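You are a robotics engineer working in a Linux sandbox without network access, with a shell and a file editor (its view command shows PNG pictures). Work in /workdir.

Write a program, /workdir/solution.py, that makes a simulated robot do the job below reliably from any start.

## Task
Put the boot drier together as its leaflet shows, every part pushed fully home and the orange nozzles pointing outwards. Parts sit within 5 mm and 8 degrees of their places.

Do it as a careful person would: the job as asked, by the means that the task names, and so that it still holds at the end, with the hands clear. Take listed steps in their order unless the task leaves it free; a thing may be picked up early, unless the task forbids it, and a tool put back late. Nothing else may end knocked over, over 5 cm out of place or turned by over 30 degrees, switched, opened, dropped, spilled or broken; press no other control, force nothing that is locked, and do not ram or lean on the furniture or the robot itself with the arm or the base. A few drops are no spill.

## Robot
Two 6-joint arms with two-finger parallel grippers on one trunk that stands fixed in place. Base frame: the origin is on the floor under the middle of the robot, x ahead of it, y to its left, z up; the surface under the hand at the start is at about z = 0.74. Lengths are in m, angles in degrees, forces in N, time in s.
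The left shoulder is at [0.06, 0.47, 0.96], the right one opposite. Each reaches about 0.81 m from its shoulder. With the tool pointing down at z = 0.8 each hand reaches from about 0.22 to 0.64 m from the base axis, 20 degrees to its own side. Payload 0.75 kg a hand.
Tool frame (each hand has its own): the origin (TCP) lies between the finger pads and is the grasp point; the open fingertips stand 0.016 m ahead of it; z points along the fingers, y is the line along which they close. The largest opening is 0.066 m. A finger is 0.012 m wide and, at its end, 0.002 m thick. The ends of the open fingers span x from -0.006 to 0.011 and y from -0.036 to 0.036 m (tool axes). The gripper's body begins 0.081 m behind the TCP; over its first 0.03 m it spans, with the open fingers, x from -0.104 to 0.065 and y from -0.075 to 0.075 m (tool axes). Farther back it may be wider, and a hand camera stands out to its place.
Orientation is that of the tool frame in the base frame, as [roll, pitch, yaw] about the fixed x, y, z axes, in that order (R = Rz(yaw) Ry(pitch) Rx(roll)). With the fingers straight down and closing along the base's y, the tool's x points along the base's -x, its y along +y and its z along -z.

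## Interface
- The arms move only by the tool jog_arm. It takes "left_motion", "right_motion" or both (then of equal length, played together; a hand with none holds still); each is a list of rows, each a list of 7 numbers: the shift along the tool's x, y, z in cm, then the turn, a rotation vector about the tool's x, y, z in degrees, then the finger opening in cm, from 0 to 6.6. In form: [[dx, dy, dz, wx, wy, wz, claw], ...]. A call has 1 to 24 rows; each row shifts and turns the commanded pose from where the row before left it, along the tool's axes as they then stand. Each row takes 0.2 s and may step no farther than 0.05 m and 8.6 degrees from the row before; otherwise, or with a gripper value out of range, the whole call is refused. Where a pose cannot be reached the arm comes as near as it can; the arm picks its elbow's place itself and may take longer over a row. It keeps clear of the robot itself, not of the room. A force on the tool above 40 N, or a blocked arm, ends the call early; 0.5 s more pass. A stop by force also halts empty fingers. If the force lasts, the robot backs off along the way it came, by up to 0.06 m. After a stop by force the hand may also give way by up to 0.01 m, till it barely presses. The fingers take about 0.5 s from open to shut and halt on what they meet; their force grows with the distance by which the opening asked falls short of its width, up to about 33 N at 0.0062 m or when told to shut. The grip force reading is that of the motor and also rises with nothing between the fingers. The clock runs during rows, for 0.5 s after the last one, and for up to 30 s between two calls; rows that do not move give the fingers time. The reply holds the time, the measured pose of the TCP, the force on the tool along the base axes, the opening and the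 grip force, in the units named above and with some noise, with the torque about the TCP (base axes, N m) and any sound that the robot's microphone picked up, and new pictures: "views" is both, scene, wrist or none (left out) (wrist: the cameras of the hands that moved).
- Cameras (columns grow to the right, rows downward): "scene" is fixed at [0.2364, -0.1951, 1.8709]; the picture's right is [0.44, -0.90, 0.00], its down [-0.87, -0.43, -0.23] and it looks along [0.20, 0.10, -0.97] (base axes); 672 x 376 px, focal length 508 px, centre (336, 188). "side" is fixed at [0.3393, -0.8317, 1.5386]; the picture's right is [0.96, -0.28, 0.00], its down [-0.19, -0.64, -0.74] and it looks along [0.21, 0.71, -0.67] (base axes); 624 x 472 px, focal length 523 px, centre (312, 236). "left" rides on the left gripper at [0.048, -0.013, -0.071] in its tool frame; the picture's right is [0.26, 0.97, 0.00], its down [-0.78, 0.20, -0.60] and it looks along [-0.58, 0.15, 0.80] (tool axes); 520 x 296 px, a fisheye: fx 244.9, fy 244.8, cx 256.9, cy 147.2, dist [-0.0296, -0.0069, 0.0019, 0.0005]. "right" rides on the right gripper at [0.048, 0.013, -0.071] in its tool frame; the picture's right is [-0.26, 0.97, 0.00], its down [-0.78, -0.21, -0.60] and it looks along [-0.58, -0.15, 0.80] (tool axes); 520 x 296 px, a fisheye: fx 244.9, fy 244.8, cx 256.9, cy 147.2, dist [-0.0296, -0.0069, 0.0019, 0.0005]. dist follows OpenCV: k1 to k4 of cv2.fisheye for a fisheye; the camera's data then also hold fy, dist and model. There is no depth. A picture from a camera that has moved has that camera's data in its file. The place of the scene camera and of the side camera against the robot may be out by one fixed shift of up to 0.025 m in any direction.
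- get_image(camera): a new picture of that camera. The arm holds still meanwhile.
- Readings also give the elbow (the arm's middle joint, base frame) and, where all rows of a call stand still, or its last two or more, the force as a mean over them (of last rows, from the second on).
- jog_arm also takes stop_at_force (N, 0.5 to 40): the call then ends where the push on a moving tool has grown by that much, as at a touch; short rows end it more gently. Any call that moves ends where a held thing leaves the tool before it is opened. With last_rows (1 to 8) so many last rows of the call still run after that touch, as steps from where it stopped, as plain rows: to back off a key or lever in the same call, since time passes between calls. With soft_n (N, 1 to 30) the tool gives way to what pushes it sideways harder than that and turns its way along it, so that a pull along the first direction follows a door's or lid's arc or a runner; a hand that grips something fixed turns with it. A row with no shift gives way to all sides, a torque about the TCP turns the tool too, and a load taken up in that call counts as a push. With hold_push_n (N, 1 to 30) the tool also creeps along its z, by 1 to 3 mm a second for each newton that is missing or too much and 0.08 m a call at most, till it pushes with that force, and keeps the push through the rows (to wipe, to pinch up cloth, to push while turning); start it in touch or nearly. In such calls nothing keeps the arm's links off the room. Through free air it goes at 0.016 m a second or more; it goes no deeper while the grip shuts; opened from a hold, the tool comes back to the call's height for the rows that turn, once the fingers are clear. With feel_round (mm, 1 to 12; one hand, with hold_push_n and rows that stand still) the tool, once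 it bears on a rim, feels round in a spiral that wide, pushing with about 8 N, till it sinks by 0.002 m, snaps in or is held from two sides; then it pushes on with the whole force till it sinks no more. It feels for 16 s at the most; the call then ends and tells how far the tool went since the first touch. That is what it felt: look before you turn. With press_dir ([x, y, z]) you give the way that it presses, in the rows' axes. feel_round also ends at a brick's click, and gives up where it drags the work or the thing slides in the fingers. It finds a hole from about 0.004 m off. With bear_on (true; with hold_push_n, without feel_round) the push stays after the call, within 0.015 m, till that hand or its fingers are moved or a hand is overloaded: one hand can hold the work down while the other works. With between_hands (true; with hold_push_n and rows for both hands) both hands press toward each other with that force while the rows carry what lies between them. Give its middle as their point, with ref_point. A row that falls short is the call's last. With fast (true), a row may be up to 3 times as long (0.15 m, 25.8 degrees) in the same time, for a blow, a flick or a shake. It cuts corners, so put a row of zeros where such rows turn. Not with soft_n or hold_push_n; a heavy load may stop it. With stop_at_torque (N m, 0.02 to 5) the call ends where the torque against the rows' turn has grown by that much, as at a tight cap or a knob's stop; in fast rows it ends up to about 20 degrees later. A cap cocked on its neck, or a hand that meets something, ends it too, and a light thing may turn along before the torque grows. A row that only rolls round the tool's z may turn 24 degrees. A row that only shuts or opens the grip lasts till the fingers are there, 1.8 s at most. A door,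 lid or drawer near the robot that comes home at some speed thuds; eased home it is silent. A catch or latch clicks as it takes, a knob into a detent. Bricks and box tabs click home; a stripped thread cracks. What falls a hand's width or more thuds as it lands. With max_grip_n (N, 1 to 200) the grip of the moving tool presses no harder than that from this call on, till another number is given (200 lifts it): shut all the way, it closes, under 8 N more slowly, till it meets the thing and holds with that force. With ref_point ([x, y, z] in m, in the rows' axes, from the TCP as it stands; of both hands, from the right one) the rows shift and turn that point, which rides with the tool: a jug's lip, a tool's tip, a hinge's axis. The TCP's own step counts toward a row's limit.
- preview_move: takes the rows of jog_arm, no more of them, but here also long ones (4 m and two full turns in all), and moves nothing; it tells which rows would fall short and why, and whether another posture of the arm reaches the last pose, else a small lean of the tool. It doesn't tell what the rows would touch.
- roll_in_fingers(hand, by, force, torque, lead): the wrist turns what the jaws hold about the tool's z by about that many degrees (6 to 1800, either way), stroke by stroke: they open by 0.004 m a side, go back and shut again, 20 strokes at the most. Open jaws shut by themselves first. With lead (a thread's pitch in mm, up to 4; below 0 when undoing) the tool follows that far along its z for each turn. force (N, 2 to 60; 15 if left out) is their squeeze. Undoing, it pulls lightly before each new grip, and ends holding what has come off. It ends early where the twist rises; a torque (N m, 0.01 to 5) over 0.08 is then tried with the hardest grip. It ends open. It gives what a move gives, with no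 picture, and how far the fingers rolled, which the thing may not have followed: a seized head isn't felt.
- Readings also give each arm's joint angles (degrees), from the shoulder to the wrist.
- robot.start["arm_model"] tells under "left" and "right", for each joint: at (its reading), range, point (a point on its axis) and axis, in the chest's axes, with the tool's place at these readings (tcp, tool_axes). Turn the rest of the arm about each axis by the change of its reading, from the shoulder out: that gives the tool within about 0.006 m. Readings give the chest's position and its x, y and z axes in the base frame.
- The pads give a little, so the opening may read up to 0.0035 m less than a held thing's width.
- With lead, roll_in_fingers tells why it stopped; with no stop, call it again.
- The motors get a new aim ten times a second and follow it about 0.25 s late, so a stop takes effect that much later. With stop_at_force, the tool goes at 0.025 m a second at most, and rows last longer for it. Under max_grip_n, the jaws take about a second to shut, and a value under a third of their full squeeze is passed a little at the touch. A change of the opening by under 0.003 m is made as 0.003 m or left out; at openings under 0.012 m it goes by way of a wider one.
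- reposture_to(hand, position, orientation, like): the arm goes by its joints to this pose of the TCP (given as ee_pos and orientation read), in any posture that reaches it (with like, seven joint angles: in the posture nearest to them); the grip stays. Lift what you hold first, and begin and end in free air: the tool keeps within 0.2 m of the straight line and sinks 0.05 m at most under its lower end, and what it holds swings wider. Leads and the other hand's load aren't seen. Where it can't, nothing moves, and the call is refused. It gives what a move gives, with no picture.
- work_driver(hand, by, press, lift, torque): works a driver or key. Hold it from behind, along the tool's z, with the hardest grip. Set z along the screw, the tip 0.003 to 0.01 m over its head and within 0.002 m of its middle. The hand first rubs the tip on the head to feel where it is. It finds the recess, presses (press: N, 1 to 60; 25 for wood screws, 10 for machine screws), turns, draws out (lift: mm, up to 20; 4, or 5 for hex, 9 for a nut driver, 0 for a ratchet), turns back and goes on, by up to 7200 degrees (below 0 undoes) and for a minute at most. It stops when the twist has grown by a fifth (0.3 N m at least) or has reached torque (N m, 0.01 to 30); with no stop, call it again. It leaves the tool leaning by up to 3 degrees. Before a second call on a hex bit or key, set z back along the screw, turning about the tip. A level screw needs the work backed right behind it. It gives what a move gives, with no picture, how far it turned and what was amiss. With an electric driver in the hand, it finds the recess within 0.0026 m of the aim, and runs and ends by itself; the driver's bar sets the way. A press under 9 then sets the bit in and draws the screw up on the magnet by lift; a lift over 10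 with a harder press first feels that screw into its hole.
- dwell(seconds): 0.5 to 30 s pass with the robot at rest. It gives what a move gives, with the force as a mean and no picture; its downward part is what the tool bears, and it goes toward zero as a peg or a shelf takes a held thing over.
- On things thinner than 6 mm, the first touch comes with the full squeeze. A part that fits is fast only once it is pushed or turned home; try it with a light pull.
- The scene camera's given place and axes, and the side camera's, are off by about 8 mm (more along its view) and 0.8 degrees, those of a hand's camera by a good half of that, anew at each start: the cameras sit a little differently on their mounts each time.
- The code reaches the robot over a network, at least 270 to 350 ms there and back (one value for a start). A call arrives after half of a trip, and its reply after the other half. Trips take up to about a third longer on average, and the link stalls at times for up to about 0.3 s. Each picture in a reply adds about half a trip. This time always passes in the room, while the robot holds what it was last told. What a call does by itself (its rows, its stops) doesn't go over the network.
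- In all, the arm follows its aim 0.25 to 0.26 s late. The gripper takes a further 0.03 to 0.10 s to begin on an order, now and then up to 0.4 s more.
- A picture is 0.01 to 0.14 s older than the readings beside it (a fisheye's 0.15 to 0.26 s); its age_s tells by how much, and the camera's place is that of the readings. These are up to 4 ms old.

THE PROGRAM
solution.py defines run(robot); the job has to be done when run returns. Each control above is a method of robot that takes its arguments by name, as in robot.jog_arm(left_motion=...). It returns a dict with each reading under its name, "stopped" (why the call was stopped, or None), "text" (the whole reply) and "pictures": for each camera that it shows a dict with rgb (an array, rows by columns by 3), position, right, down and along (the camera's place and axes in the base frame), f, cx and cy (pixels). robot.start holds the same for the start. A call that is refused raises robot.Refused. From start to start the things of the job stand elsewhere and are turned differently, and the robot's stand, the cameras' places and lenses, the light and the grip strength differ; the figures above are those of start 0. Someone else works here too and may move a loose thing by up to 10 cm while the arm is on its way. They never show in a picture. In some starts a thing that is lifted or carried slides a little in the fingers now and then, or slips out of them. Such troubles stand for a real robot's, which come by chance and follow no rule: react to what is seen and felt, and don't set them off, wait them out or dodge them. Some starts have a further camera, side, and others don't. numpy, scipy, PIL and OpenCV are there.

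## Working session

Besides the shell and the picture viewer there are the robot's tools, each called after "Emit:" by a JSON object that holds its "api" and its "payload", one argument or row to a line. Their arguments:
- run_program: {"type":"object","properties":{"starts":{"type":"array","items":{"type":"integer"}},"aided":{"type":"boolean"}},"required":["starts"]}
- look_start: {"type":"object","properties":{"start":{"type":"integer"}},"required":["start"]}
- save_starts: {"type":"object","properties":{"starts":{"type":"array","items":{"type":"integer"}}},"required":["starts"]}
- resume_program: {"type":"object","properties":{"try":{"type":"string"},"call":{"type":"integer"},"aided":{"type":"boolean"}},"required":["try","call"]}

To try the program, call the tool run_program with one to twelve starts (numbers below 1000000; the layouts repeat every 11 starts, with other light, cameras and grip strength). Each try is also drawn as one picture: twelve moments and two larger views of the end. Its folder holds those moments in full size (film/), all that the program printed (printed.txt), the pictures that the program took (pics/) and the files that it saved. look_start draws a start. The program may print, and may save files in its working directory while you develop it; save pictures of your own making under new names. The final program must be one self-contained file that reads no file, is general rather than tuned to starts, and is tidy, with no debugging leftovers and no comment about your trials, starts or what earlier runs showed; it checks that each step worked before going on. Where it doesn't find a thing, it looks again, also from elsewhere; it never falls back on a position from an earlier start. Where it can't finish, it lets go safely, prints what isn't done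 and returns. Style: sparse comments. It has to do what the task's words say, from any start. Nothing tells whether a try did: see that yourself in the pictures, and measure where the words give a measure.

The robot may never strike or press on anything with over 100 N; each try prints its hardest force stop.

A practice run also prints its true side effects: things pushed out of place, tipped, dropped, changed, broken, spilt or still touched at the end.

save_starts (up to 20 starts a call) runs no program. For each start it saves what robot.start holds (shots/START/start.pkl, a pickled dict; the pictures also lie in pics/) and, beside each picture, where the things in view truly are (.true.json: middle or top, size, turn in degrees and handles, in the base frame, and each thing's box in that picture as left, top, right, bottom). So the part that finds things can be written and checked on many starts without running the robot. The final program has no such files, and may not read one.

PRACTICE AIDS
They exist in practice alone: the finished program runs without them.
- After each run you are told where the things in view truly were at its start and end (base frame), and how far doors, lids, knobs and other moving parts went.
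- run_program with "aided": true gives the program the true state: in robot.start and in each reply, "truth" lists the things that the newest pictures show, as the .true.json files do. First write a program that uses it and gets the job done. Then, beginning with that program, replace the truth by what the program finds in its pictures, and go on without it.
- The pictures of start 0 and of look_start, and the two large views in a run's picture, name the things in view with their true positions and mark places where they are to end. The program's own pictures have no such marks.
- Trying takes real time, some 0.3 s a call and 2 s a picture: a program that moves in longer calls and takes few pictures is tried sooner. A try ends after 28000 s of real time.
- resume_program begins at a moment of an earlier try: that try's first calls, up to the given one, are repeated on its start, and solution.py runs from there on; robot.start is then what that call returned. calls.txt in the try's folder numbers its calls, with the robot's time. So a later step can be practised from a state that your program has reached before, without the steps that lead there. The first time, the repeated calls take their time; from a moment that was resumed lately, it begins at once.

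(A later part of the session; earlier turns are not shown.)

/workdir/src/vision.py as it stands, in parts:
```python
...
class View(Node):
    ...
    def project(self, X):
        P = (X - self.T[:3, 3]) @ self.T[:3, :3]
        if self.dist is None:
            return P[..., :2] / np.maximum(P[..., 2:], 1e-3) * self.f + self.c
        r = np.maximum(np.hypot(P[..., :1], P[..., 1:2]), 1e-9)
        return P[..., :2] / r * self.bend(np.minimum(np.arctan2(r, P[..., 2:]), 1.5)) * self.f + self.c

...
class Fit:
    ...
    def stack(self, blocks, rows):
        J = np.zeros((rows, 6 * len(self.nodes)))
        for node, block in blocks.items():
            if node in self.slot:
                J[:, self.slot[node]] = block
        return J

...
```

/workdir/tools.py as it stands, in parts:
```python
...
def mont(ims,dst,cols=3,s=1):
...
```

```bash
cd /workdir && cat src/ex.py src/dbg.py tools.py && cat tmp/t7.py
```

```text
import sys; sys.path.insert(0,'/workdir/src')
from kin import *
import pickle
def hand_pts():
    P=[]
    for y in (-1,1):
        for t in np.linspace(0,1,6):
            P+= [[x*(1+t),y*(0.036+0.039*t),0.016-0.097*t] for x in (-0.008,0.011)]
    for z in (-0.081,-0.11):
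        for x in np.linspace(-0.065,0.065,5):
            for y in np.linspace(-0.075,0.075,5): P.append([x,y,z])
        for y in (-0.03,0,0.03): P+=[[-0.104,y,z],[-0.085,y,z]]
    for z in (-0.14,-0.17,-0.2,-0.23):
        for a in range(0,360,45): P.append([0.05*np.cos(np.radians(a)),0.05*np.sin(np.radians(a)),z])
    return np.array(P)
HP=hand_pts()
def clearance(T,things):
    P=HP@T[:3,:3].T+T[:3,3]
    c=P[:,2].min()-0.745
    for t in things:
        if 'size' not in t: continue
        L=(P-t['centre'])@rot('z',t['yaw'])
        c=min(c,np.linalg.norm(np.maximum(np.abs(L)-np.array(t['size'])/2,0),axis=1).min())
    bad=(P[:,0]>0.70)&(P[:,1]<0)
    if bad.any(): c=0
    return c
def cam_in_tool(st,h):
    p=st['pictures'][h]
    return inv(read_pose(st,h))@pose(np.array([p['right'],p['down'],p['along']]).T,p['position'])

class Ex:
    def __init__(s,robot):
        s.robot=robot; s.r=s.st=robot.start; s.log=[]; s.moves=[]
        s.ch={h:Chain(s.st,h) for h in ('left','right')}
        s.cmd={h:read_pose(s.st,h) for h in s.ch}; s.w={h:0.066 for h in s.ch}
        s.X={h:cam_in_tool(s.st,h) for h in s.ch}
    def T(s,h): return read_pose(s.r,h)
    def post(s,h,T,q=None):
        if q is None: q=min(s.ch[h].ik(T),key=lambda a:np.abs(a-joints(s.r,h)).sum())
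        s.r=s.robot.reposture_to(hand=h,position=list(map(float,T[:3,3])),orientation=list(map(float,Rot.from_matrix(T[:3,:3]).as_euler('xyz',degrees=True))),like=list(map(float,np.insert(q,2,0))))
        s.cmd[h]=T.copy(); s.moves.append((h,T.copy(),s.T(h),joints(s.r,h),s.r[h+'_contact_force']))
    def jog(s,h,T,step=0.03,rest=0,**kw):
        rows=rows_between(s.cmd[h],T,s.w[h],step)+[[0]*6+[s.w[h]*100]]*rest
        for i in range(0,len(rows),24): s.r=s.robot.jog_arm(**{h+'_motion':rows[i:i+24]},views='none',**kw)
        s.cmd[h]=T.copy(); s.moves.append((h,T.copy(),s.T(h),joints(s.r,h),s.r[h+'_contact_force']))
        if s.r['stopped']: print('stopped',s.r['stopped'])
    def reach(s,h,T,n=2):
        s.jog(h,T,rest=1)
        for i in range(n):
            C=s.cmd[h].copy(); C[:3,3]+=T[:3,3]-s.T(h)[:3,3]; C[:3,:3]=T[:3,:3]@s.T(h)[:3,:3].T@C[:3,:3]; s.jog(h,C,rest=1)
    def grip(s,h,w):
        s.w[h]=w; s.r=s.robot.jog_arm(**{h+'_motion':[[0]*6+[w*100]]*4},views='none'); print('grip',h,s.r[h+'_gripper_width'],s.r[h+'_grasp_force'])
    def pic(s,c,name=''):
        p=s.robot.get_image(camera=c)
        s.log.append(dict(h=c,name=name,pic=p['pictures'][c],r={k:v for k,v in s.r.items() if k!='pictures'},cmd=dict(s.cmd),truth=p.get('truth')))
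        if c in s.ch: s.log[-1].update(T=s.T(c),q=joints(s.r,c))
        print(len(s.log)-1,c,name)
    def get(s,n): return [t for t in s.st['truth'] if t['name']==n]
    def save(s): pickle.dump(s.log,open('log.pkl','wb')); pickle.dump(s.moves,open('moves.pkl','wb'))
    def tour(s,h,t,n,d0,d1,rng):
        ch=s.ch[h]; X=s.X[h]; C=[]
        for k in range(8000):
            R=tool_rot(rng.uniform(-180,180),rng.uniform(0,85))@rot('z',rng.choice([0,180,rng.uniform(0,360)]))
            a=(R@X[:3,:3])[:,2]
            T=pose(R,np.array(t['centre'])-a*rng.uniform(d0,d1)-R@X[:3,3])
            q=ch.ik(T,0.012,8)
            if q and a[2]<-0.1 and clearance(T,s.st['truth'])>0.028: C.append((a,T,q[0]))
        if not C: print('none',t['name']); return
        pick=[min(C,key=lambda c:c[0][2])]
        while len(pick)<n: pick.append(max(C,key=lambda c:min(np.linalg.norm(c[0]-p[0]) for p in pick)))
        for a,T,q in pick:
            U=T.copy(); dirn=(T[:3,3]-ch.shoulder)*[1,1,0]; dirn/=np.linalg.norm(dirn)
            U[:3,3]=T[:3,3]-dirn*0.06; U[2,3]=max(T[2,3],1.0)
            qu=ch.ik(U,0.005,3)
            if not qu: continue
            try: s.post(h,U,min(qu,key=lambda a:np.abs(a-q).sum()))
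            except s.robot.Refused as e: print('refused'); continue
            s.jog(h,T,rest=3); s.pic(h,t['name']); s.jog(h,U)
from vision import *
def draw(view, bodies, others=(), s=2, box=None, gamma=1.0):
    im=(255*(view.rgb/255)**gamma)[:,:,::-1].astype(np.uint8)
    im=cv2.resize(im,None,fx=s,fy=s,interpolation=cv2.INTER_CUBIC)
    for b in bodies:
        i,n,w=outline(view,b,list(others)+[x for x in bodies if x not in others])
        if not len(i): continue
        U=view.project(apply(b.T,b.shape.P[i]))
        at,pw=edges_near(view,U,n,b.shape.tone[i],3)
        ok=(pw*np.exp(-0.5*at**2)).max(1)>0.4
        for u,o in zip(U,ok):
            cv2.circle(im,tuple(np.round(((u+0.5)*s-0.5)*16).astype(int)),int(16*max(0.7,s/4)),(0,255,0) if o else (0,0,255),-1,cv2.LINE_AA,4)
    if box: im=im[box[1]*s:box[3]*s,box[0]*s:box[2]*s]
    return im
def rectify(view,T,z,ext,res=5):
    xs=np.arange(ext[0],ext[1],1/res); ys=np.arange(ext[3],ext[2],-1/res)
    X,Y=np.meshgrid(xs,ys); P=np.stack([X,Y,np.full_like(X,z)],-1)/1000
    U=view.project(apply(T,P)).astype(np.float32)
    return cv2.remap(view.rgb,U[...,0],U[...,1],cv2.INTER_CUBIC).clip(0,255).astype(np.uint8)[:,:,::-1].copy()
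def true_pose(t):
    off={'boot drier base':(0,0.004),'boot nozzle':(-0.014,0)}.get(t['name'],(0,0))
    R=rot('z',t['yaw']); p=np.array(t['centre'])+R@[off[0],off[1],0]; p[2]=t['foot_top_z'][0]
    return pose(R,p)
import cv2, numpy as np, json, pickle
def up(src,dst,box=None,s=3):
    im=cv2.imread(src)
    if box: im=im[box[1]:box[3],box[0]:box[2]]
    cv2.imwrite(dst,cv2.resize(im,None,fx=s,fy=s,interpolation=cv2.INTER_CUBIC))
def mont(ims,dst,cols=3,s=1):
    ims=[cv2.imread(i) if isinstance(i,str) else i for i in ims]
    h=max(i.shape[0] for i in ims); w=max(i.shape[1] for i in ims)
    rows=(len(ims)+cols-1)//cols
    M=np.zeros((rows*h,cols*w,3),np.uint8)
    for k,i in enumerate(ims):
        M[k//cols*h:k//cols*h+i.shape[0],k%cols*w:k%cols*w+i.shape[1]]=i
    if s!=1: M=cv2.resize(M,None,fx=s,fy=s,interpolation=cv2.INTER_CUBIC if s>1 else cv2.INTER_AREA)
    cv2.imwrite(dst,M)
def sheet(run,idx,dst='tmp/a.png',cols=3,s=1,gamma=1):
    L=pickle.load(open(run+'/log.pkl','rb')); out=[]
    for i in idx:
        a=(255*(L[i]['pic']['rgb'][:,:,::-1]/255.)**gamma).astype(np.uint8).copy(); cv2.putText(a,str(i),(5,20),0,0.7,(0,0,255),2); out.append(a)
    mont(out,dst,cols,s)
import sys,pickle,time; sys.path[:0]=['/workdir/src','/workdir']
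from kin import *
from scipy.optimize import least_squares
np.set_printoptions(suppress=True,linewidth=200)
out=pickle.load(open('tmp/kinerr.pkl','rb'))
def grav(ch,q):
    e=1e-3; tau=[]
    def U(q):
        el,w,T=ch.frames(q); return 9.81*(0.8*(ch.shoulder[2]+el[2])/2+0.8*(el[2]+w[2])/2+0.9*(w[2]+0.08*T[2,2]-0.01*T[2,0]))
    return np.array([(U(q+np.eye(6)[j]*e)-U(q))/np.radians(e) for j in range(6)])
for key,(ch,rows) in out.items():
    if len(rows)<6: continue
    for mode in ('off','off+sag','off+sag+base','off+sag+play'):
        def res(x):
            r=[]
            for q,T,Tt,C,cmd in rows:
                t=grav(ch,q)
                d=x[:6]+(x[6:12]*t if 'sag' in mode else 0)+(x[12:18]*np.tanh(t/0.05) if 'play' in mode else 0)
                P=ch.fk(q+d)@inv(ch.fk(q))@T
                if 'base' in mode: P=pose(Rot.from_rotvec(np.radians(x[15:18])).as_matrix(),ch.shoulder+x[12:15]/300)@pose(None,-ch.shoulder)@P
                r+=[*(P[:3,3]-Tt[:3,3])*1000/1.0,*np.degrees(rotvec(P[:3,:3]@Tt[:3,:3].T))/0.3]
            return np.r_[r,x/5]
        s=least_squares(res,np.zeros(18),loss='soft_l1'); R=s.fun[:-18].reshape(-1,6)*[1,1,1,.3,.3,.3]
        print(key,mode,s.x.round(1),np.median(np.abs(R),0).round(2))
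ch=out['005_start6','right'][0]
M=pickle.load(open('runs/005_start6/moves.pkl','rb')); prev=None; D=[]
for h,cmd,T,q,f in M:
    if h!='right': continue
    s=ch.ik(cmd,0,-1); a=ch.ik(T,0,-1)
    if not s or not a: continue
    qc=min(s,key=lambda a:np.abs(a-q).sum()); qa=min(a,key=lambda a:np.abs(a-q).sum())
    if prev is not None and abs(q[4])>15: D.append(np.r_[qc-qa,np.sign(qa-prev),grav(ch,qa)])
    prev=qa
D=np.array(D)
for j in range(6):
    A=np.c_[np.ones(len(D)),D[:,6+j],D[:,12+j]]; c=np.linalg.lstsq(A,D[:,j],rcond=1e-3)[0]; print(j,c.round(2),np.std(D[:,j]-A@c).round(2),np.abs(D[:,12+j]).max().round(1))
```

View /workdir/start0/pics/000_side.png

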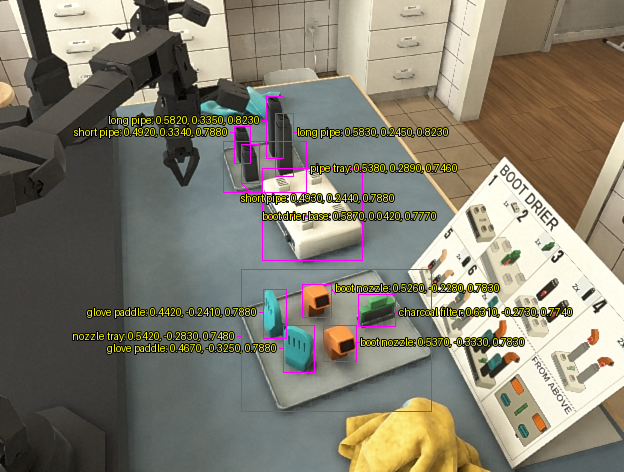

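View /workdir/start0/pics/000_scene.png

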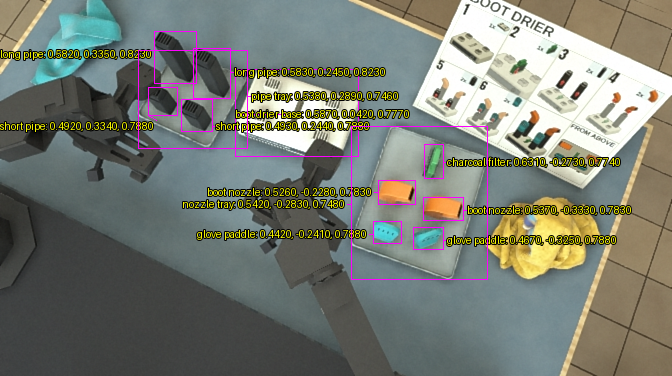

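```bash
cd /workdir && ls shots/0 shots/0/pics && cat shots/0/pics/000_scene.true.json | python -c "
import json,sys
d=json.load(sys.stdin)
for t in (d if isinstance(d,list) else d.get('things',d)): print(t)
"; python - <<'E'
import pickle
s=pickle.load(open('/workdir/shots/0/start.pkl','rb'))
print(s.keys()); print(s['arm_model']['right'])
E
```

```text
shots/0:
pics
start.pkl

shots/0/pics:
000_left.json
000_left.png
000_left.true.json
000_right.json
000_right.png
000_right.true.json
000_scene.json
000_scene.png
000_scene.true.json
000_side.json
000_side.png
000_side.true.json
{'name': 'boot drier base', 'centre': [0.587, 0.042, 0.777], 'size': [0.24, 0.158, 0.075], 'yaw': -83.0, 'tilt': 0, 'foot_top_z': [0.74, 0.815], 'box': [235, 69, 358, 156]}
{'name': 'long pipe', 'centre': [0.582, 0.335, 0.823], 'size': [0.042, 0.034, 0.158], 'yaw': -89.0, 'tilt': 0, 'foot_top_z': [0.744, 0.902], 'box': [154, 31, 196, 83]}
{'name': 'short pipe', 'centre': [0.492, 0.334, 0.788], 'size': [0.042, 0.034, 0.088], 'yaw': -89.0, 'tilt': 0, 'foot_top_z': [0.744, 0.832], 'box': [148, 87, 177, 115]}
{'name': 'boot nozzle', 'centre': [0.526, -0.228, 0.783], 'size': [0.07, 0.036, 0.077], 'yaw': -84.0, 'tilt': 0, 'foot_top_z': [0.744, 0.821], 'box': [378, 180, 415, 204]}
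{'name': 'glove paddle', 'centre': [0.442, -0.241, 0.788], 'size': [0.054, 0.034, 0.088], 'yaw': -84.0, 'tilt': 0, 'foot_top_z': [0.744, 0.832], 'box': [373, 221, 401, 243]}
{'name': 'long pipe', 'centre': [0.583, 0.245, 0.823], 'size': [0.042, 0.034, 0.158], 'yaw': -89.0, 'tilt': 0, 'foot_top_z': [0.744, 0.902], 'box': [193, 48, 230, 98]}
{'name': 'short pipe', 'centre': [0.493, 0.244, 0.788], 'size': [0.042, 0.034, 0.088], 'yaw': -89.0, 'tilt': 0, 'foot_top_z': [0.744, 0.832], 'box': [181, 99, 212, 131]}
{'name': 'boot nozzle', 'centre': [0.537, -0.333, 0.783], 'size': [0.07, 0.036, 0.077], 'yaw': -84.0, 'tilt': 0, 'foot_top_z': [0.744, 0.821], 'box': [423, 197, 463, 220]}
{'name': 'glove paddle', 'centre': [0.467, -0.325, 0.788], 'size': [0.054, 0.034, 0.088], 'yaw': -45.0, 'tilt': 0, 'foot_top_z': [0.744, 0.832], 'box': [413, 227, 443, 249]}
{'name': 'charcoal filter', 'centre': [0.631, -0.273, 0.774], 'size': [0.014, 0.07, 0.06], 'yaw': -84.0, 'tilt': 0, 'foot_top_z': [0.744, 0.804], 'box': [424, 144, 443, 178]}
{'name': 'nozzle tray', 'centre': [0.542, -0.283, 0.748], 'size': [0.23, 0.29, 0.016], 'yaw': -84.0, 'tilt': 0, 'foot_top_z': [0.74, 0.756], 'box': [351, 126, 487, 279]}
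{'name': 'pipe tray', 'centre': [0.538, 0.289, 0.746], 'size': [0.19, 0.19, 0.012], 'yaw': -89.0, 'tilt': 0, 'foot_top_z': [0.74, 0.752], 'box': [138, 50, 247, 148]}
dict_keys(['stopped', 'text', 'time_s', 'left_ee_pos', 'left_orientation', 'left_contact_force', 'left_ft_torque', 'left_gripper_width', 'left_grasp_force', 'left_joint angles', 'left_elbow', 'right_ee_pos', 'right_orientation', 'right_contact_force', 'right_ft_torque', 'right_gripper_width', 'right_grasp_force', 'right_joint angles', 'right_elbow', 'chest position', 'chest axes', 'pictures', 'arm_model'])
{'at': [52.74, 20.44, 0.0, 66.13, -0.08, 94.68, 52.39], 'range': [[-175.0, 175.0], [-104.0, 70.0], [0.0, 0.0], [2.0, 178.0], [-175.0, 175.0], [-105.0, 126.0], [-175.0, 175.0]], 'point': [[0.06, -0.47, -0.048], [0.06, -0.47, 0.0], [0.06, -0.47, 0.0], [0.1572, -0.3422, 0.2603], [0.2781, -0.1833, 0.2723], [0.3385, -0.1039, 0.2783], [0.3373, -0.1058, 0.1736]], 'axis': [[0.0, 0.0, 1.0], [-0.7959, 0.6055, 0.0], [0.0, 0.0, 0.0], [-0.7959, 0.6055, 0.0], [0.6044, 0.7944, 0.0599], [-0.7958, 0.6055, -0.0015], [-0.012, -0.0182, -0.9998]], 'slides': [False, False, False, False, False, False, False], 'tcp': [0.3362, -0.1075, 0.0786], 'tool_axes': [[-0.9999, -0.0051, 0.0113], [-0.0053, 0.9998, -0.0181], [-0.0112, -0.0182, -0.9998]]}
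```

```bash
cd /workdir && cat > tmp/lay.py <<'E'
import sys,json,glob; sys.path[:0]=['/workdir/src','/workdir']
import numpy as np, cv2, pickle
from vision import *
from tools import mont
ims=[]
L={}
for k in range(20):
    s=pickle.load(open(f'shots/{k}/start.pkl','rb'))
    th={}
    for f in glob.glob(f'shots/{k}/pics/*.true.json'):
        d=json.load(open(f))
        for t in (d if isinstance(d,list) else d['things']): th[t['name'],tuple(t.get('centre',t.get('top',[0])))]=t
    L[k]=list(th.values())
    if k>=12: continue
    v=View(s['pictures']['scene'])
    xs=np.arange(0.95,0.1,-0.002); ys=np.arange(0.7,-0.7,-0.002)
    Y,X=np.meshgrid(ys,xs); U=v.project(np.stack([X,Y,X*0+0.74],-1)).astype(np.float32)
    im=cv2.remap(v.rgb,U[...,0],U[...,1],cv2.INTER_LINEAR).astype(np.uint8)[:,:,::-1].copy()
    for x in np.arange(0.2,0.95,0.1): cv2.line(im,(0,int((0.95-x)/0.002)),(700,int((0.95-x)/0.002)),(0,0,255),1) if abs(x-0.7)<0.01 or abs(x-0.2)<0.01 else None
    cv2.line(im,(350,0),(350,425),(0,0,255),1)
    cv2.putText(im,str(k),(5,30),0,1,(0,255,255),2); ims.append(im)
pickle.dump(L,open('tmp/layouts.pkl','wb'))
mont(ims,'tmp/a.png',3,0.9)
for k in range(11):
    print(k,[(t['name'][:6],*[round(c,3) for c in t['centre'][:2]],t.get('yaw')) for t in L[k] if 'tray' in t['name'] or 'base' in t['name'] or 'size' not in t])
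E
OMP_NUM_THREADS=1 python tmp/lay.py
```

```text
0 [('boot d', 0.587, 0.042, -83.0), ('nozzle', 0.542, -0.283, -84.0), ('pipe t', 0.538, 0.289, -89.0)]
1 [('boot d', 0.588, 0.067, -95.0), ('yellow', 0.583, -0.501, None)]
2 [('boot d', 0.594, 0.043, -98.0), ('nozzle', 0.537, -0.262, -98.0), ('teal t', 0.555, 0.592, None)]
3 [('boot d', 0.579, 0.128, -90.0), ('pipe t', 0.555, 0.369, -93.0), ('yellow', 0.583, -0.451, None)]
4 [('boot d', 0.598, 0.129, -88.0), ('pipe t', 0.55, 0.386, -99.0), ('nozzle', 0.533, -0.167, -91.0)]
5 [('boot d', 0.58, -0.015, -95.0), ('pipe t', 0.554, 0.278, -94.0)]
6 [('boot d', 0.584, 0.104, -84.0), ('yellow', 0.583, -0.451, None)]
7 [('boot d', 0.582, 0.045, -88.0), ('pipe t', 0.544, 0.335, -98.0)]
8 [('boot d', 0.582, -0.062, -84.0), ('teal t', 0.555, 0.492, None)]
9 [('boot d', 0.599, 0.036, -76.0), ('pipe t', 0.54, 0.317, -90.0)]
10 [('boot d', 0.601, 0.133, -94.0), ('yellow', 0.583, -0.451, None), ('pipe t', 0.553, 0.442, -99.0)]
```

View /workdir/tmp/a.png

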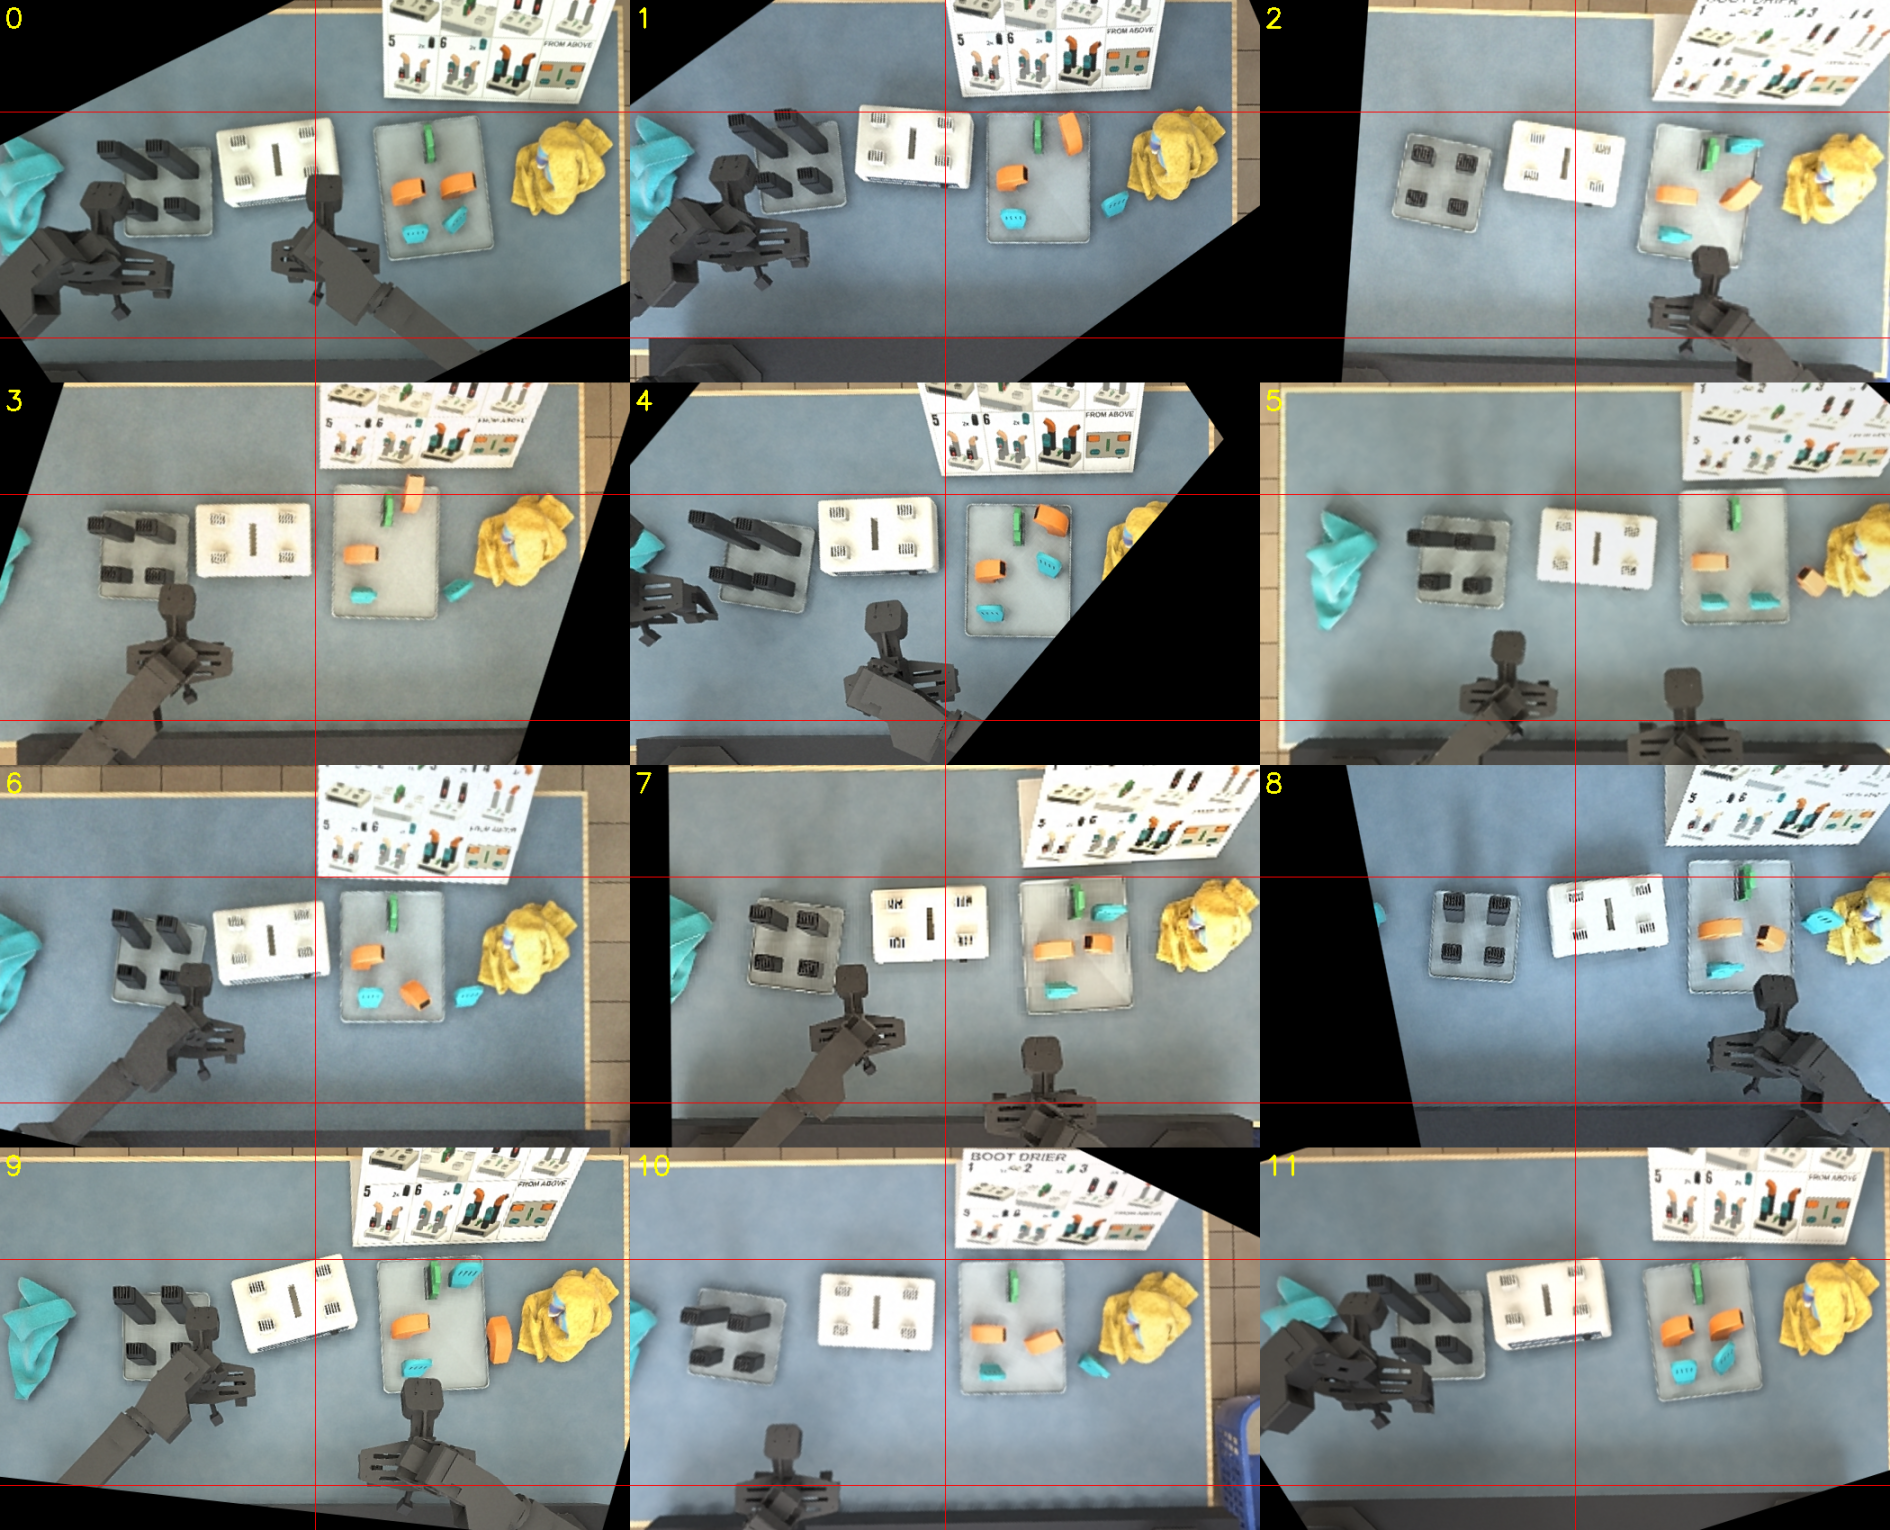

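```bash
cd /workdir && python - <<'E'
import pickle,sys
sys.path[:0]=['src']
L=pickle.load(open('tmp/layouts.pkl','rb'))
for k in range(20):
    for t in L[k]:
        if t.get('tilt',0): print(k,t)
s=pickle.load(open('shots/9/start.pkl','rb'))
print({k:v for k,v in s['pictures']['right'].items() if k!='rgb'}); print(s['right_ee_pos'],s['right_orientation'],s['right_joint angles'], list(s['pictures']))
from tools import *
ims=[]
for k,c in ((9,'scene'),(9,'side'),(9,'right')):
    s=pickle.load(open(f'shots/{k}/start.pkl','rb'))
    if c in s['pictures']: ims.append(s['pictures'][c]['rgb'][:,:,::-1])
mont(ims,'tmp/a.png',2,1.4)
for k in range(20):
    s=pickle.load(open(f'shots/{k}/start.pkl','rb')); print(k,s['left_ee_pos'],s['right_ee_pos'],[round(a) for a in s['left_joint angles']],[round(a) for a in s['right_joint angles']],s['chest position'])
E
```

```text
9 {'name': 'boot nozzle', 'centre': [0.524, -0.402, 0.764], 'size': [0.07, 0.036, 0.077], 'yaw': -172.0, 'tilt': 62, 'foot_top_z': [0.715, 0.813]}
{'position': array([ 0.2156, -0.1107,  1.1603]), 'right': array([ 0.2505,  0.9679, -0.0229]), 'down': array([ 0.7842, -0.189 ,  0.591 ]), 'along': array([ 0.5677, -0.166 , -0.8063]), 'f': 244.9, 'cx': 256.9, 'cy': 147.2, 'fy': 244.8, 'dist': array([-0.0296, -0.0069,  0.0019,  0.0005]), 'model': 'fisheye', 'age_s': 0.214}
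[0.2611, -0.1242, 1.0886] [-178.9, -0.7, -179.7] [59.8, 9.4, 0.0, 72.5, 0.1, 99.4, 59.4] ['scene', 'right', 'left', 'side']
0 [0.313, 0.1649, 1.078] [0.3362, -0.1074, 1.0385] [50, 8, 0, 76, 0, 97, 50] [53, 20, 0, 66, 0, 95, 52] [-0.0001, -0.0001, 0.96]
1 [0.2991, 0.1908, 1.1002] [0.3447, -0.6924, 0.9653] [49, 3, 0, 79, 0, 100, 49] [-38, 4, 0, 104, 0, 74, -38] [0.0001, -0.0001, 0.96]
2 [0.3129, 0.7314, 1.0572] [0.3353, -0.1078, 1.043] [-46, 2, 0, 88, 0, 91, -46] [53, 20, 0, 65, 0, 96, 52] [-0.0, -0.0, 0.96]
3 [0.3646, 0.2051, 1.0455] [0.3682, -0.6626, 1.051] [41, 10, 0, 81, 0, 91, 41] [-32, 2, 0, 90, 0, 90, -32] [0.0, -0.0, 0.96]
4 [0.3964, 0.3175, 1.0572] [0.2831, -0.052, 1.0614] [24, 3, 0, 87, 0, 91, 24] [62, 26, 0, 54, 0, 102, 61] [-0.0002, 0.0001, 0.96]
5 [0.3376, 0.1027, 0.9727] [0.3146, -0.162, 1.0941] [53, 22, 0, 76, 0, 83, 53] [50, 10, 0, 71, 0, 100, 50] [-0.0002, 0.0, 0.9599]
6 [0.3005, 0.1876, 1.0944] [0.3602, -0.671, 0.9648] [50, 3, 0, 79, 0, 98, 49] [-34, 4, 0, 104, 0, 74, -34] [-0.0002, 0.0001, 0.9601]
7 [0.3786, 0.1763, 0.9732] [0.2736, -0.0929, 1.0822] [43, 17, 0, 84, 0, 80, 42] [60, 16, 0, 64, 0, 101, 60] [-0.0, 0.0, 0.9601]
8 [0.3614, 0.6729, 1.0425] [0.3012, -0.1859, 1.102] [-34, 2, 0, 91, 0, 88, -34] [50, 4, 0, 77, 0, 100, 49] [-0.0, 0.0001, 0.9599]
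9 [0.3798, 0.1719, 0.9736] [0.2611, -0.1242, 1.0886] [43, 18, 0, 83, 0, 81, 43] [60, 9, 0, 72, 0, 99, 59] [0.0, -0.0, 0.9598]
10 [0.3471, 0.2339, 1.0463] [0.3726, -0.6508, 0.9601] [40, 3, 0, 89, 0, 89, 39] [-30, 4, 0, 104, 0, 73, -30] [0.0001, 0.0, 0.9601]
11 [0.3056, 0.1781, 1.0677] [0.3331, -0.7071, 0.9926] [50, 5, 0, 82, 0, 94, 50] [-41, 3, 0, 100, 0, 79, -41] [0.0, 0.0001, 0.96]
12 [0.3134, 0.1652, 1.055] [0.3309, -0.122, 1.0198] [50, 8, 0, 81, 0, 92, 50] [52, 17, 0, 74, 0, 90, 52] [0.0001, -0.0, 0.96]
13 [0.3134, 0.1649, 1.0932] [0.2662, -0.113, 1.067] [50, 9, 0, 73, 0, 100, 50] [60, 12, 0, 74, 0, 96, 60] [0.0002, -0.0001, 0.9602]
14 [0.3437, 0.2384, 1.0363] [0.3455, -0.0633, 1.0288] [39, 2, 0, 92, 0, 87, 39] [55, 31, 0, 51, 0, 100, 54] [0.0, 0.0, 0.9602]
15 [0.268, 0.7686, 1.0799] [0.371, -0.6541, 0.963] [-55, 2, 0, 84, 0, 96, -55] [-31, 4, 0, 104, 0, 74, -30] [-0.0, -0.0, 0.9599]
16 [0.3337, 0.7096, 1.0708] [0.3092, -0.1715, 1.0733] [-41, 2, 0, 86, 0, 94, -41] [50, 7, 0, 79, 0, 95, 50] [0.0001, 0.0001, 0.96]
17 [0.3383, 0.2462, 1.0562] [0.3384, -0.0972, 1.0231] [39, 0, 0, 90, 0, 90, 39] [53, 23, 0, 66, 0, 93, 53] [-0.0001, 0.0001, 0.96]
18 [0.2699, 0.1067, 1.0721] [0.3272, -0.1311, 1.0334] [60, 13, 0, 71, 0, 98, 60] [52, 15, 0, 75, 0, 91, 51] [-0.0001, 0.0001, 0.9599]
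19 [0.3461, 0.0685, 0.9717] [0.3508, -0.2267, 1.0701] [54, 29, 0, 65, 0, 88, 54] [40, 5, 0, 82, 0, 94, 40] [0.0, -0.0001, 0.96]
```

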